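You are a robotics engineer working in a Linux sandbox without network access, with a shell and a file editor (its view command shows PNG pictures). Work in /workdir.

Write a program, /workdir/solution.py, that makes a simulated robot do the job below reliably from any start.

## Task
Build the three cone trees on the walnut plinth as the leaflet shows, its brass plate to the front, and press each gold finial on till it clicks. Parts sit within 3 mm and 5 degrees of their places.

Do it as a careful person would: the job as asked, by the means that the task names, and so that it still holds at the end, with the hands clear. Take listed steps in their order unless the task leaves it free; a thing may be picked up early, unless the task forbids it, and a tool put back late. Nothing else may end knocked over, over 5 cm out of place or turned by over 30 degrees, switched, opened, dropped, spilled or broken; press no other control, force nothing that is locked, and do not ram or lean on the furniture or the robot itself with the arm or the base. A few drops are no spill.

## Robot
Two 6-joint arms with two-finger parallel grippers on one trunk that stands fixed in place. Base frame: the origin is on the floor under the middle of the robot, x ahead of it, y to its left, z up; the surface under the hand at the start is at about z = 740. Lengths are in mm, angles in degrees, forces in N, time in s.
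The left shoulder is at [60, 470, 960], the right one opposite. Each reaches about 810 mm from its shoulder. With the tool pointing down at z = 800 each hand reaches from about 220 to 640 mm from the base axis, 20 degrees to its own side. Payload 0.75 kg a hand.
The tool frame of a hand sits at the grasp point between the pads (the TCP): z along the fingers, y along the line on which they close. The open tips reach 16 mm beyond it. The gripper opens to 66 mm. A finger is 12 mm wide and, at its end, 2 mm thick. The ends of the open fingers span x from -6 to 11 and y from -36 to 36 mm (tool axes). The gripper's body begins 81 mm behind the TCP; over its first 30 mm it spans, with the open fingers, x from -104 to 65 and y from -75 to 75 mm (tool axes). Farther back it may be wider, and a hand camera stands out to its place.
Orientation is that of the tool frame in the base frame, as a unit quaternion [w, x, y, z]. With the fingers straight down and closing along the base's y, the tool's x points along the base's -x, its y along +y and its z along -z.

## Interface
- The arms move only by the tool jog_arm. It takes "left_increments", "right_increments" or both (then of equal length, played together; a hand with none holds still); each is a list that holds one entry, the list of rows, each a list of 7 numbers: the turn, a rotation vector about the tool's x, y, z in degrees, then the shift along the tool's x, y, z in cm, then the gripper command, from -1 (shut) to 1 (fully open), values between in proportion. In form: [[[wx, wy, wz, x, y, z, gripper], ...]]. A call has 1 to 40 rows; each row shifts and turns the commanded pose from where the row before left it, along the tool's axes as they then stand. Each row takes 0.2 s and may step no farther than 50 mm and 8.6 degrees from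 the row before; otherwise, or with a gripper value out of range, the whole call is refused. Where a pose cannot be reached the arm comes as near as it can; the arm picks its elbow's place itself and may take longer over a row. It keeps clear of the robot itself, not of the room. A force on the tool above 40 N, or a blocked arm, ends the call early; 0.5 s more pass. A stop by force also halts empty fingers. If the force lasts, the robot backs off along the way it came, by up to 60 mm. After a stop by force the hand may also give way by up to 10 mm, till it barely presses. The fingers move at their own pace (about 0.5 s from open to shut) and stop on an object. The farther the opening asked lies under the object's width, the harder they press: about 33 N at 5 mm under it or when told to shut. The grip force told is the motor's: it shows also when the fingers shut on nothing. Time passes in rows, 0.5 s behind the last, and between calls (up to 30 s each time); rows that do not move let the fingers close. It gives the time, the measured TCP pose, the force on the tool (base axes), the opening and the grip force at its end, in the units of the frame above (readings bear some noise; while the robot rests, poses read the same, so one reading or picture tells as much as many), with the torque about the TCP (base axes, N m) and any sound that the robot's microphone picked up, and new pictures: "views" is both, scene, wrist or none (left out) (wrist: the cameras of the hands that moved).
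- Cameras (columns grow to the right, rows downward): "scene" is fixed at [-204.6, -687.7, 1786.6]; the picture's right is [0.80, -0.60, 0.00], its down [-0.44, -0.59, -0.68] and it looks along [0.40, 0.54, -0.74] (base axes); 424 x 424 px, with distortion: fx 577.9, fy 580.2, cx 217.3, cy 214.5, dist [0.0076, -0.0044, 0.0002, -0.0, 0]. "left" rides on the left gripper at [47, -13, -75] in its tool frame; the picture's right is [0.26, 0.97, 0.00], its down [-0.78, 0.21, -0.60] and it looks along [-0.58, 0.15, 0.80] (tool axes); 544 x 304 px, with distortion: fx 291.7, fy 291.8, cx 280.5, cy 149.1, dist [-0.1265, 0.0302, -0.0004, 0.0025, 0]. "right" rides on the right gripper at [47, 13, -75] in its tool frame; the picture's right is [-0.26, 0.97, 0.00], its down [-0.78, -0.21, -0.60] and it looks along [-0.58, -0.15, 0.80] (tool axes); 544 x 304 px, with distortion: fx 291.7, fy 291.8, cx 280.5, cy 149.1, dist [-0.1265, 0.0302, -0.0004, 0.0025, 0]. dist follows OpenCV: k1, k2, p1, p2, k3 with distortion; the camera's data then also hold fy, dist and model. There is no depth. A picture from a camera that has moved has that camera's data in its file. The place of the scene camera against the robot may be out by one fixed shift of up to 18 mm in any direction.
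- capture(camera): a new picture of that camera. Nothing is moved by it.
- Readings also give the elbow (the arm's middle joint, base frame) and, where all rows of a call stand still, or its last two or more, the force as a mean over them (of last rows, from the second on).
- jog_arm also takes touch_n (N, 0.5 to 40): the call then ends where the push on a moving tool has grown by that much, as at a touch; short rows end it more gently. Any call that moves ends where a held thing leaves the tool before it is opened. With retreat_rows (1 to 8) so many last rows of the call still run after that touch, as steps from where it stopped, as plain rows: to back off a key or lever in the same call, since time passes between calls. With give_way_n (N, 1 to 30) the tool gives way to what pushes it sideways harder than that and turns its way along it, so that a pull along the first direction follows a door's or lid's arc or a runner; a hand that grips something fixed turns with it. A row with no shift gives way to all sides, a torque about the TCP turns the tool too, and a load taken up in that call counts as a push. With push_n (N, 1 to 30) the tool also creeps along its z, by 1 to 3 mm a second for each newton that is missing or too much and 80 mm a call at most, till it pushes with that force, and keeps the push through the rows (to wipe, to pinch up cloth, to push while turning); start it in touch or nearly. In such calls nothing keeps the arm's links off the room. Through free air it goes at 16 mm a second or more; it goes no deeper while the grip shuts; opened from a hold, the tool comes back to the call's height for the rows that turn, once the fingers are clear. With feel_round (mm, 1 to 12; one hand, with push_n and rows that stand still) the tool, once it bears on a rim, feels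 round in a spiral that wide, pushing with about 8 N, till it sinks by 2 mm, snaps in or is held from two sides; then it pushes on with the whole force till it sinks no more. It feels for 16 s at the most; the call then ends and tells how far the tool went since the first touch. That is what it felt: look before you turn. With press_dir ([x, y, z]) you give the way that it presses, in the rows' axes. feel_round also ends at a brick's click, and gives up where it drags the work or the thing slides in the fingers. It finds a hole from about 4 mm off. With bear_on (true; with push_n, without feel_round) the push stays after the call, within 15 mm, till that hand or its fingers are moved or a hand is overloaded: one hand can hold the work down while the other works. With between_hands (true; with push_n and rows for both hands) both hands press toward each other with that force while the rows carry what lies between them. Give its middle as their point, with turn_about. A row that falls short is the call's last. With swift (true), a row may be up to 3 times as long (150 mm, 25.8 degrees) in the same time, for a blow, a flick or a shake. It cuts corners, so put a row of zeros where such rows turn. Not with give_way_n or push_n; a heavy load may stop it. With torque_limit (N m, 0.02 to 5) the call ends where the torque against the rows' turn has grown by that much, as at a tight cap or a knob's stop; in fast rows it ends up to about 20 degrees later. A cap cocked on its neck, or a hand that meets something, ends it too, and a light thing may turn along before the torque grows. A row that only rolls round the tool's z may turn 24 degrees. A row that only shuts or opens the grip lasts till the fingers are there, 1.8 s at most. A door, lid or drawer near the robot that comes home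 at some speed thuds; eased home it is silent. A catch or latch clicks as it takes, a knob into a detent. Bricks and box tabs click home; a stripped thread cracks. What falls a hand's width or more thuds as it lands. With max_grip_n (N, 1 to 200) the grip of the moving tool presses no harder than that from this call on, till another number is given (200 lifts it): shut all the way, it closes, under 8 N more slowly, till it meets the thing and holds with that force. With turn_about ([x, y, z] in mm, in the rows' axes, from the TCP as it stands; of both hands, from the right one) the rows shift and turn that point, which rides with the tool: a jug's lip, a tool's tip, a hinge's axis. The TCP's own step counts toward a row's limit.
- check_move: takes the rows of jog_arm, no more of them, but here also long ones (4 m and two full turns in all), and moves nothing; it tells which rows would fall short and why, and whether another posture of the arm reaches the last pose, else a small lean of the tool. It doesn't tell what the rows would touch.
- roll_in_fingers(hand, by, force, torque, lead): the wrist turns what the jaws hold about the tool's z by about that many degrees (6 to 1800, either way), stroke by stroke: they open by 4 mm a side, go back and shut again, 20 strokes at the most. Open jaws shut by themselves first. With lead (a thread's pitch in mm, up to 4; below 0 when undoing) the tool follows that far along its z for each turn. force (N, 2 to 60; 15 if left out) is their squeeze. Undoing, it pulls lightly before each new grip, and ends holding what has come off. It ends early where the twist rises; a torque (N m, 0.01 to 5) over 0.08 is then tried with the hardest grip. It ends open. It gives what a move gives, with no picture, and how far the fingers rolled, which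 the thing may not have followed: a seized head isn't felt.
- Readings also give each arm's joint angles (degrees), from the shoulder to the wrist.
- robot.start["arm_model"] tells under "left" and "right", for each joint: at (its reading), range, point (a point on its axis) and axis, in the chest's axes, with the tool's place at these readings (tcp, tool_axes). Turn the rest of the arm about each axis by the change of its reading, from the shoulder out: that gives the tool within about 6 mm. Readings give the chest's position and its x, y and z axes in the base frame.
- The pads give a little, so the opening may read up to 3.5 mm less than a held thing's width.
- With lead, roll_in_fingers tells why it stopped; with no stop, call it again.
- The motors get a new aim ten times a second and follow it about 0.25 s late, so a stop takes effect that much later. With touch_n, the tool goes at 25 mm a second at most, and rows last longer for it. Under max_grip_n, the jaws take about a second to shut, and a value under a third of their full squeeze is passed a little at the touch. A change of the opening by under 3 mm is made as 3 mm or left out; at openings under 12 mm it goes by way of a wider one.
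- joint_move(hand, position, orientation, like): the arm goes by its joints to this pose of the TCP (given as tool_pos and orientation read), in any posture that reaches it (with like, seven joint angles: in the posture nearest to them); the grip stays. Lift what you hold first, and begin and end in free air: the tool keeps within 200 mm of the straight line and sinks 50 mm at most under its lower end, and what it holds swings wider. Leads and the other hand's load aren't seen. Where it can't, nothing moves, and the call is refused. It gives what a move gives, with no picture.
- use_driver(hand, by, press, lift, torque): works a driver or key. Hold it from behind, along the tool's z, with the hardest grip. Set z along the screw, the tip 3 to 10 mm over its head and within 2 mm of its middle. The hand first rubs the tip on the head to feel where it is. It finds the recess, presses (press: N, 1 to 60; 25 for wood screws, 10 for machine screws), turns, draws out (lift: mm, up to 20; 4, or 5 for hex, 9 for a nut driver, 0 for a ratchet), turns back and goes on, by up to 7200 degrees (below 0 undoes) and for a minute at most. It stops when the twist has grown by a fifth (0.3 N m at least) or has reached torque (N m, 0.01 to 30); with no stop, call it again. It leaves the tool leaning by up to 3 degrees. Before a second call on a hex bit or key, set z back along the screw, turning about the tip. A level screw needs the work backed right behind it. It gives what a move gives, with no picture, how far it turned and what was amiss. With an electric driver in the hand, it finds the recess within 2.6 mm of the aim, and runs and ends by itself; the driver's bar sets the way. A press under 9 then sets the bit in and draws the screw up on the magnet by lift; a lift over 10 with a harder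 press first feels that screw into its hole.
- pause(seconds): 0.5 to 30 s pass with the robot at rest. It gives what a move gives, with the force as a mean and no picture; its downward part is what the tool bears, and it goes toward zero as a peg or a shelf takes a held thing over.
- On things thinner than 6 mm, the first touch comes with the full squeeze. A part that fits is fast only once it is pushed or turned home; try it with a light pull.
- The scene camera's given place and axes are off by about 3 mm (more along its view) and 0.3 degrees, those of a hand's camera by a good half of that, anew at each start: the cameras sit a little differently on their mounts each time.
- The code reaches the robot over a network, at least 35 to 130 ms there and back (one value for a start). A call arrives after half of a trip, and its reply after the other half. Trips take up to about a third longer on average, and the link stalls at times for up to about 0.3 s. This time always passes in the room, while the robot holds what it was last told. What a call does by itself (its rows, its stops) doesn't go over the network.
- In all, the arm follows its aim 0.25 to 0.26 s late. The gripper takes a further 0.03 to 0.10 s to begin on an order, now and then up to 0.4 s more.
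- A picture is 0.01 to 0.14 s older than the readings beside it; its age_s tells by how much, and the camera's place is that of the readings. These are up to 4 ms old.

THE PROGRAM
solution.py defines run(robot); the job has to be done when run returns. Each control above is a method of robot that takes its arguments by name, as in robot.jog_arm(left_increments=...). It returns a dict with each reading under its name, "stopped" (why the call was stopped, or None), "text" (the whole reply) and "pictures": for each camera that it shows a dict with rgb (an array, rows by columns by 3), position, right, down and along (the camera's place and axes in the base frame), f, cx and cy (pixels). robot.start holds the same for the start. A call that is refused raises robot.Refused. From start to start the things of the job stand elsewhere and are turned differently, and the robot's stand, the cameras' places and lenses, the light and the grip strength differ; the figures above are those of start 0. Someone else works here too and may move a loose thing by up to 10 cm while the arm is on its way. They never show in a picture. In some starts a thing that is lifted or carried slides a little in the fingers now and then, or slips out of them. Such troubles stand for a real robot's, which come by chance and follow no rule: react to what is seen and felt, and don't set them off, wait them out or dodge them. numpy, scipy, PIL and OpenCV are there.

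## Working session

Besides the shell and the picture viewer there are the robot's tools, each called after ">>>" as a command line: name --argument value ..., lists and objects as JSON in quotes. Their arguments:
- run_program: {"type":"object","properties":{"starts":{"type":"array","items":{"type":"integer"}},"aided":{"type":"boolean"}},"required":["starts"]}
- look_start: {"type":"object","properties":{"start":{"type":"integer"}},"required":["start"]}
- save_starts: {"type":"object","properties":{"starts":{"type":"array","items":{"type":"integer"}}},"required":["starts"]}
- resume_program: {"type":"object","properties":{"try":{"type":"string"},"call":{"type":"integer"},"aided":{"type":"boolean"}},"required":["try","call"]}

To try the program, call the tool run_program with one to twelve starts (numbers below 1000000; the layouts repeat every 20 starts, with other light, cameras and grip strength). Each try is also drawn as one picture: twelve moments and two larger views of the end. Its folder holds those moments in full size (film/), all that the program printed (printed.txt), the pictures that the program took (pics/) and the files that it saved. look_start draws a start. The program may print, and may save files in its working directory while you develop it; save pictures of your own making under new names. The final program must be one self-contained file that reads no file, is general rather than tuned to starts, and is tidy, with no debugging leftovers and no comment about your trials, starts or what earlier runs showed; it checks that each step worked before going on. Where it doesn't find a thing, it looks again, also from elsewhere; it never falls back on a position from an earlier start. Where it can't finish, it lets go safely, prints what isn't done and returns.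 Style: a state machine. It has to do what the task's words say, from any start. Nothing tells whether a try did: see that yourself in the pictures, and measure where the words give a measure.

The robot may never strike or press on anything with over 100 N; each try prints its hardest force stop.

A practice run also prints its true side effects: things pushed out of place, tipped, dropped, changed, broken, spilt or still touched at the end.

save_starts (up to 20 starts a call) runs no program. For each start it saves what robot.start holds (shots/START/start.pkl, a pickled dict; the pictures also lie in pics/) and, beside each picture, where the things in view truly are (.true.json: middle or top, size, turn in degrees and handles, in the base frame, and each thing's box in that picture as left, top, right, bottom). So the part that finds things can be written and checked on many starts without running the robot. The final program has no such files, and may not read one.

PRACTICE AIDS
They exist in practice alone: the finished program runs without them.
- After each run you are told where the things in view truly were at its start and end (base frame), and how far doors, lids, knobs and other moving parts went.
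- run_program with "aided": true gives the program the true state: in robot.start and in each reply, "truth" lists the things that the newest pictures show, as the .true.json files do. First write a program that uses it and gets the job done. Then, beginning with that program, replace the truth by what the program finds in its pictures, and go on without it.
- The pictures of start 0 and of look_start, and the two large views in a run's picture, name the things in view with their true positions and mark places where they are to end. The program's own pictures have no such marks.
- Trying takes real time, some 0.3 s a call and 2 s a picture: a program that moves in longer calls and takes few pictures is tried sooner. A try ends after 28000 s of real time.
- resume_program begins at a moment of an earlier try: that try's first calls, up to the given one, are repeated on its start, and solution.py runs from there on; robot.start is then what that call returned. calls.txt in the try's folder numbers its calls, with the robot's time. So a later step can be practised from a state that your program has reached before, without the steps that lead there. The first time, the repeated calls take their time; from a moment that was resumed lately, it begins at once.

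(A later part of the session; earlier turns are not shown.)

```bash
cd /workdir && cat src/70_job.py
```

```text
# ----------------------------------------------------------------------------- the job

# Poses of the right hand (azimuth, lean, x, y, z); the left hand's are their mirror images.
PARK = (0, 0, 280, -480, 1070)
SURVEY = [(10, -10, 240, -470, 1040), (0, -20, 330, -310, 1070), (-70, -10, 480, -160, 1020),
          (20, -10, 220, -130, 1040), (60, 0, 280, -140, 1070), (60, -10, 310, -210, 1070),
          (90, -10, 300, -160, 1040), (120, -40, 350, -140, 1040), (120, 0, 460, -160, 1040),
          (90, 0, 470, -500, 1070), (110, -20, 300, -500, 1020)]
SURVEY_PLAY = np.array([25, 8, 45, 45, 20])
RELAY_COST = 7.0
MOST_TROUBLES = 16
MOST_PRESSES = 3


def posture(kin, azimuth, lean, x, y, z):
    return kin.joints(attitude(kin.side * azimuth, lean), np.array([x, kin.side * y, z], float))


@dataclasses.dataclass
class Move:
    """A part's way: which hand takes it and how, and to which tree or resting pose it goes."""

    hand: Hand
    part: Part
    rot: np.ndarray
    opening: float
    tree: int = None
    rest: Pose = None
    views: list = None
    failures: int = 0
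    at_tree: bool = False


class Job:
    """The state machine: each state is a method that returns the next."""

    def __init__(self, robot):
        self.hands = [Hand(robot, "left"), Hand(robot, "right")]
        self.scene = self.move = self.hold = None
        self.troubles = self.relays = self.vain_tours = 0
        self.presses = [0, 0, 0]
        self.rng = np.random.default_rng(0)

    def run(self):
        state = self.calibrate
        while state is not None:
            try:
                state = state()
            except Trouble as trouble:
                print("trouble:", trouble)
                self.troubles += 1
                state = self.recover if self.troubles <= MOST_TROUBLES + 4 else None
        self.report()

    def report(self):
        """Prints what is not done."""
        trees = self.scene.trees if self.scene else [[], [], []]
        for tree, (side, parts) in enumerate(zip(("right", "middle", "left"), trees)):
            if len(parts) < len(LEAFLET):
                print(f"not done: the {side} tree lacks", ", ".join(step[tree].name for step in LEAFLET[len(parts):]))
            elif tree not in self.scene.clicked:
                print(f"not done: the {side} tree's finial has not clicked")

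    # ------------------------------------------------------------------------- getting about

    def other(self, hand):
        return self.hands[hand is self.hands[0]]

    def obstacles(self, hand, parked=True):
        other = self.other(hand)
        q = posture(other.kin, *PARK) if parked else other.q
        return (self.scene.things() if self.scene else []) + ROBOT_BODY + arm_blocks(other.kin, q)

    def load_of(self, hand):
        return self.hold.load if self.hold and self.hold.hand is hand else None

    def space(self, hand):
        return Space(hand.kin, self.obstacles(hand, parked=False), hand.opening, self.load_of(hand))

    def look(self, hand):
        return self.hold.look() if self.load_of(hand) else hand.look()

    def go(self, hand, q):
        if np.abs(q - hand.q).max() < 2:
            return
        for margin in (20, 10, 4):
            corners = self.space(hand).route(hand.q, q, margin)
            if corners is not None:
                return hand.travel(corners)
        raise Trouble(f"no free way for the {hand.name} hand")

    def park(self, hand):
        self.go(hand, posture(hand.kin, *PARK))

    def tour(self, look):
        """What look gives at each hand's survey poses, which shift after a tour in vain."""
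        sights = []
        for hand in self.hands:
            self.park(hand)
        for hand in self.hands:
            for pose in SURVEY:
                shifts = self.rng.uniform(-1, 1, (8, 5)) * SURVEY_PLAY * min(self.vain_tours, 1)
                options = [q for q in (posture(hand.kin, *(pose + shift)) for shift in shifts) if not np.isnan(q).any()]
                options = [q for q in options if self.space(hand).room(q[None])[0] > 24]
                if options:
                    self.go(hand, options[0])
                    sights.append((hand, look(hand)))
            self.park(hand)
        self.vain_tours += 1
        return sights

    def look_round(self, hand, marks, near, ignoring):
        """Views of some marks from two sides, taken close to a posture."""
        views = []
        self.park(self.other(hand))
        for q in vantages(self.space(hand), hand.view.from_tool(), marks, near, ignoring + [self.scene.plinth], self.rng):
            self.go(hand, q)
            views.append(self.look(hand))
        return views

    # ------------------------------------------------------------------------- planning

    def hover(self, hand, load, seat, entry):
        """The tool's rotation for bringing a load into a pose, and the posture in which it hangs over the entry."""
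        cost, rot = best_seating(hand.kin, self.obstacles(hand), load, seat, entry, least=0.5)
        if cost == np.inf:
            raise Trouble(f"no room to put the {load.kind.name} in its place")
        return rot, hand.joints(rot, entry + HOVER * UP - rot @ load.pose.foot)

    def resting_place(self, hand, load, lying, onward=lambda part: 0.0):
        """The best free pose on the board to leave a load in; onward gives the cost of going on from there."""
        board, kind, things = self.scene.board, load.kind, self.obstacles(hand)
        least, best = np.inf, None
        for x, y, azimuth, drop in self.rng.uniform((-150, -330, 0, -20), (150, 330, 360, 9), (400 if lying else 150, 4)):
            drop = max(drop, 0)
            spot = board.middle + board.rot @ [x, y, 4 + drop]
            left = Part(kind, kind.lying(spot, azimuth) if lying else Pose(spot))
            if gaps(left.surface(), things).min() > 22:
                cost = best_seating(hand.kin, things, load, left.pose, left.pose.foot)[0] + 3 * drop
                cost += onward(left) if cost < least else 0
                if cost < least:
                    least, best = cost, left.pose
        if best is None:
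            raise Trouble(f"no spot to put the {kind.name} down")
        return best

    def plan_move(self, parts, kinds):
        """The easiest of the moves that take loose parts to the trees, directly or by way of the board."""
        scene, ways = self.scene, list(itertools.product(self.hands, LEANS))

        def picks_of(part, numbers):
            return [best_pick(hand.kin, self.obstacles(hand), scene, part, lean) for hand, lean in (ways[i] for i in numbers)]

        def seat_cost(tree, hand, lean):
            things = [thing for thing in self.obstacles(hand) if thing not in parts]
            cost = best_seating(hand.kin, things, planned_load(kinds[tree], lean), *scene.way_onto(tree))[0]
            return cost + abs(lean - LEANS[0]) / 12

        picks = {part: picks_of(part, range(len(ways))) for part in parts}
        pick_costs = {part: np.array([pick[0] for pick in picks[part]]) for part in parts}
        seat_costs = {tree: np.array([seat_cost(tree, *way) for way in ways]) for tree in kinds}
        pairs = [(part, tree) for part in parts for tree, kind in kinds.items()
                 if part.kind.name == kind.name and scene.threaded_on(part) in (None, tree)]
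        direct = {(part, tree): (pick_costs[part] + seat_costs[tree]).min() for part, tree in pairs}
        relayed = {(part, tree): pick_costs[part].min() + seat_costs[tree].min() + RELAY_COST * 3 ** self.relays
                   + 50 * (part.kind.role == "rod" and part.stands()) for part, tree in pairs}
        costs = {pair: min(direct[pair], relayed[pair], 200) for pair in pairs}
        orders = itertools.permutations(parts + [None] * (len(kinds) - len(parts)))
        order = min(orders, key=lambda order: sum(costs.get(pair, 1000) for pair in zip(order, kinds)))
        part, tree = min(zip(order, kinds), key=lambda pair: costs.get(pair, 1000) - 100 * (
            pair in costs and scene.threaded_on(pair[0]) is not None))
        if costs.get((part, tree), 200) == 200:
            raise Trouble(f"no {kinds[tree].role} can be reached")
        part.kind = kinds[tree]
        if direct[part, tree] <= relayed[part, tree]:
            way = (pick_costs[part] + seat_costs[tree]).argmin()
            return Move(ways[way][0], part, *picks[part][way][1:], tree=tree)
        lying = not part.stands() or part.kind.role == "rod"
        way, takers = pick_costs[part].argmin(), np.argsort(seat_costs[tree])[:8 if lying else 2]
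        move = Move(ways[way][0], part, *picks[part][way][1:])
        move.rest = self.resting_place(move.hand, self.coming_load(move), lying, lambda left: min(
            pick[0] + seat_costs[tree][i] for i, pick in zip(takers, picks_of(left, takers))))
        self.relays += 1
        return move

    def coming_load(self, move):
        return Part(move.part.kind, move.part.pose.within(move.rot, grip_pose(self.scene, move.part, move.rot)[0]))

    def plan_press(self, tree):
        finial = self.scene.trees[tree][-1]
        ways = [best_press(hand.kin, self.obstacles(hand), finial) for hand in self.hands]
        way = np.argmin([cost for cost, _ in ways])
        if ways[way][0] == np.inf:
            raise Trouble("a finial cannot be reached")
        return Move(self.hands[way], finial, ways[way][1], finial.kind.opening, tree=tree)

    # ------------------------------------------------------------------------- states

    def calibrate(self):
        """Looks the table over, finds the arms' errors from those pictures, and then the parts."""
        pictures = self.tour(Hand.picture)
        for hand in self.hands:
            hand.fix_mount()
        for hand in self.hands:
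            hand.kin.cal = CAL_START.copy()
        views = [HandView(picture, hand.kin, hand.opening) for hand, picture in pictures]
        holes = Calibration(views).solve()
        for (hand, _), view in zip(pictures, views):
            hand.view = view
        self.scene = Scene(holes, Plan(views, *TABLE_AREA))
        return self.choose

    def survey(self):
        """Looks the table over again."""
        scene, move, held = self.scene, self.move, self.hold and self.hold.load
        plan = Plan([view for _, view in self.tour(self.look)], *TABLE_AREA)
        scene.follow_plinth(plan)
        scene.take_stock(plan, held)
        return self.carry if held else self.inspect if move and move.at_tree else self.choose

    def choose(self):
        """Picks the next move of the leaflet's present step."""
        scene, kinds = self.scene, self.scene.wanted()
        self.move = None
        for tree, parts in enumerate(scene.trees):
            if len(parts) == len(LEAFLET) and tree not in scene.clicked and self.presses[tree] < MOST_PRESSES:
                self.presses[tree] += 1
                self.move = self.plan_press(tree)
                return self.press
        if not kinds:
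            return self.finish
        role = next(iter(kinds.values())).role
        parts = [part for part in scene.loose if part.kind.role == role]
        if len(parts) < len(kinds) and (not parts or self.vain_tours < 2):
            raise Trouble(f"a {role} was not found")
        self.move = self.plan_move(parts, kinds)
        in_the_way = scene.threaded_on(self.move.part) is not None
        return self.approach if self.move.tree is None or in_the_way else self.sight

    def sight(self):
        """Measures the top of the tree from two sides, with the hand that is going to work there."""
        scene, move, hand, tree = self.scene, self.move, self.move.hand, self.move.tree
        seat, top = scene.way_onto(tree)
        near = self.hover(hand, self.load_of(hand) or self.coming_load(move), seat, top)[1]
        marks = top + np.vstack([[0, 0, 0], 11 * RING[::8]] + [[0, 0, 7], [0, 0, -12], [0, 0, -22]] * bool(scene.trees[tree]))
        move.views = self.look_round(hand, marks, near, scene.trees[tree])
        scene.see_top(tree, move.views)
        return self.mate if self.hold else self.approach

    def approach(self):
        """Brings the hand before the part and measures it from there."""
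        hand, part, rot = self.move.hand, self.move.part, self.move.rot
        self.park(self.other(hand))
        self.go(hand, hand.joints(rot, grip_pose(self.scene, part, rot)[0] - STAND_OFF * rot[:, 2]))
        hand.set_opening(self.move.opening)
        spread = (2, 2, 0.5, 0.5, 0.5, 0) if part.stands() else (2, 2, 0.5, 1, 1, 4)
        pose, support = fit_pose(part.kind.shape, part.pose, [hand.look()], spread, part.kind.grip)
        if support < LEAST_SUPPORT[part.kind.role]:
            raise Trouble(f"the {part.kind.name} is no longer where it was")
        part.pose = pose
        return self.grasp

    def grasp(self):
        """Comes down on the part, closes the fingers and lifts it."""
        scene, hand, part, rot = self.scene, self.move.hand, self.move.part, self.move.rot
        place = grip_pose(scene, part, rot)[0]
        for up, back in ((0.7, 18), (1, 0), (0.4, 0), (0, 0)):
            hand.slide(rot, place + up * DESCENT * UP - back * rot[:, 2])
        hand.settle(rot, place, 2.0, 2)
        hand.set_opening(0, rest=5, max_grip_n=part.kind.force)
        hold = Hold(hand, part)
        if not hold.firm():
            raise Trouble(f"the fingers missed the {part.kind.name}")
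        scene.loose.remove(part)
        self.hold, foot, tree = hold, hold.pose().foot, scene.threaded_on(part)
        if tree is not None:
            hold.rise(max(scene.way_onto(tree)[1][2] + HOVER, foot[2] + 10))
        elif part.kind.role == "rod" and part.stands():
            hold.rise(foot[2] + LIFT)
        else:
            hold.move(foot + LIFT * UP, step=8.0)
        return self.carry

    def carry(self):
        """Sees how the part sits in the fingers."""
        self.hold.look()
        if not self.hold.firm():
            raise Trouble(f"the {self.hold.kind.name} has slipped")
        return self.leave if self.move.tree is None else self.mate if self.move.views else self.sight

    def mate(self):
        """Threads the part onto its tree and lowers it."""
        scene, hold, hand, tree = self.scene, self.hold, self.hold.hand, self.move.tree
        role = hold.kind.role
        hold.rot, q = self.hover(hand, hold.load, *scene.way_onto(tree))
        self.go(hand, q)
        self.move.at_tree, hand.clicked = True, False
        view = hold.check()
        if role == "finial":
            scene.see_top(tree, self.move.views + [view])
        seat, entry = scene.way_onto(tree)
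        if role in ("cone", "collar"):
            start = entry + 5 * UP
            hold.move(start)
        else:
            start = hold.enter(entry)
        if role in ("spool", "disc"):
            start = hold.enter(entry - TENON_LENGTH * UP)
        if role == "finial":
            hold.sink(start, start - 3 * UP, 2.5, 2)
        elif hold.set_down(start, seat.foot) > (12 if role == "rod" else 5):
            raise Trouble(f"the {hold.kind.name} did not go all the way down")
        return self.release

    def leave(self):
        """Puts the part down on the board, or a rod back into the rack."""
        hold, rest = self.hold, self.move.rest
        slot = hold.kind.role == "rod" and rest.axis[2] > 0.7
        entry = rest.foot + 25 * slot * UP
        hold.rot, q = self.hover(hold.hand, hold.load, rest, entry)
        self.go(hold.hand, q)
        hold.check(rest.axis)
        hold.set_down(hold.enter(entry) if slot else entry + HOVER * UP, rest.foot)
        return self.release

    def release(self):
        """Lets go and draws back."""
        move, hand = self.move, self.move.hand
        hand.relax()
        hand.set_opening(move.part.kind.opening, rest=3)
        self.hold = None
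        rot, pos = hand.pose()
        hand.slide(rot, pos - STAND_OFF * rot[:, 2], rest=1)
        if move.tree is not None:
            return self.inspect
        self.scene.loose.append(Part(move.part.kind, move.rest))
        return self.choose

    def inspect(self):
        """Looks whether the part sits on its tree as it should; in doubt also from other sides."""
        scene, move, hand, tree, kind = self.scene, self.move, self.move.hand, self.move.tree, self.move.part.kind
        move.at_tree = False
        loose = [part for part in scene.loose if part is not move.part]
        supposed = [Part(kind, pose) for pose in scene.places_on(tree, kind)]
        scene.loose, views = loose + supposed, [hand.look()]
        part = scene.see_placed(tree, kind, views)
        if not (part and scene.sits(tree, part, views)):
            middle = (part or supposed[0]).pose.at(kind.grip)
            marks = middle + np.vstack([[0, 0, 0], kind.width / 2 * RING[::8], 35 * UP * (kind.role == "cone")])
            near = hand.joints(attitude(hand.kin.side * 50, 40), middle * [1, 1, 0] + 900 * UP)
            views += self.look_round(hand, marks, near, scene.trees[tree] + supposed)
            part = scene.see_placed(tree, kind, views)
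        scene.loose = loose
        if part is None:
            raise Trouble(f"the {kind.name} is not on its tree")
        if not scene.sits(tree, part, views):
            scene.loose.append(part)
            self.troubles += 1
            return self.choose if self.troubles <= MOST_TROUBLES else self.finish
        scene.trees[tree].append(part)
        if kind.role == "finial" and hand.clicked:
            scene.clicked.add(tree)
        self.relays = self.vain_tours = 0
        return self.choose

    def press(self):
        """Presses a finial home with the fingertips."""
        scene, move, hand, finial, rot = self.scene, self.move, self.move.hand, self.move.part, self.move.rot
        self.park(self.other(hand))
        self.go(hand, hand.joints(rot, press_pose(finial, rot) + OVER_FINIAL * UP))
        hand.set_opening(move.opening)
        scene.loose.append(scene.trees[move.tree].pop())
        move.at_tree, hand.clicked = True, False
        finial.pose, support = fit_pose(FINIAL, finial.pose, [hand.look()], (2.5, 2.5, 1, 1, 1, 0), BALL)
        if support > LEAST_SUPPORT["finial"]:
            place = press_pose(finial, rot)
            hand.set_opening(PRESS_OPENING, rest=3)
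            for above in (11, 7, 4):
                hand.slide(rot, place + above * UP)
            hand.bear_down(rot, place, place[2] - 8)
            hand.set_opening(move.opening, rest=3)
            hand.slide(rot, place + OVER_FINIAL * UP, step=6.0, rest=1)
        return self.inspect

    def back_off(self, hand):
        """Takes a hand straight out of where it works: up if it holds a part, else open and backward."""
        hand.send([], rest=3)
        if self.hold and not self.hold.firm():
            self.hold = None
        if self.hold is None:
            hand.set_opening(self.move.opening, rest=3)
        rot, pos = hand.pose()
        close = self.space(hand).room(hand.q[None])[0] < 12
        if close and self.hold:
            self.hold.rot, foot = rot, self.hold.pose().foot
            tree = self.scene.threaded_on(Part(self.hold.kind, self.hold.pose()))
            clear = BOARD_TOP + LIFT if tree is None else self.scene.way_onto(tree)[1][2] + HOVER
            self.hold.rise(max(clear, foot[2] + 5))
        elif close:
            hand.slide(rot, pos - STAND_OFF * rot[:, 2])
        rot, pos = hand.pose()
        shifts = np.array([up * UP - back * rot[:, 2] for up in (110, 70) for back in (0, 40, 80)])
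        _, gap = self.space(hand).along(rot, pos + np.linspace(0.25, 1, 4)[:, None] * shifts[:, None])
        if pos[2] < 900 and gap.max() > 8 and self.hold is None:
            hand.slide(rot, pos + shifts[np.argmax(gap > 8)], step=20.0)

    def recover(self):
        """Gets clear after a trouble, and then tries again, puts the part down or looks about."""
        move, last = self.move, self.troubles > MOST_TROUBLES
        if self.hold and move.at_tree and move.hand.clicked:
            return self.release
        if move:
            self.back_off(move.hand)
            move.failures, move.views = move.failures + 1, None
        if self.hold and (last or move.failures > 2):
            part, rod = move.part, self.hold.kind.role == "rod"
            if rod and part.stands() and self.scene.threaded_on(part) is None:
                move.rest = part.pose
            else:
                move.rest = self.resting_place(move.hand, self.hold.load, rod or not part.stands())
            move.tree, move.at_tree = None, False
            return self.carry
        if last:
            return self.finish
        if self.hold and move.failures == 1:
            return self.carry
        return self.survey if self.scene else self.calibrate

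    def finish(self):
        for hand in self.hands:
            self.park(hand)


def run(robot):
    Job(robot).run()
```

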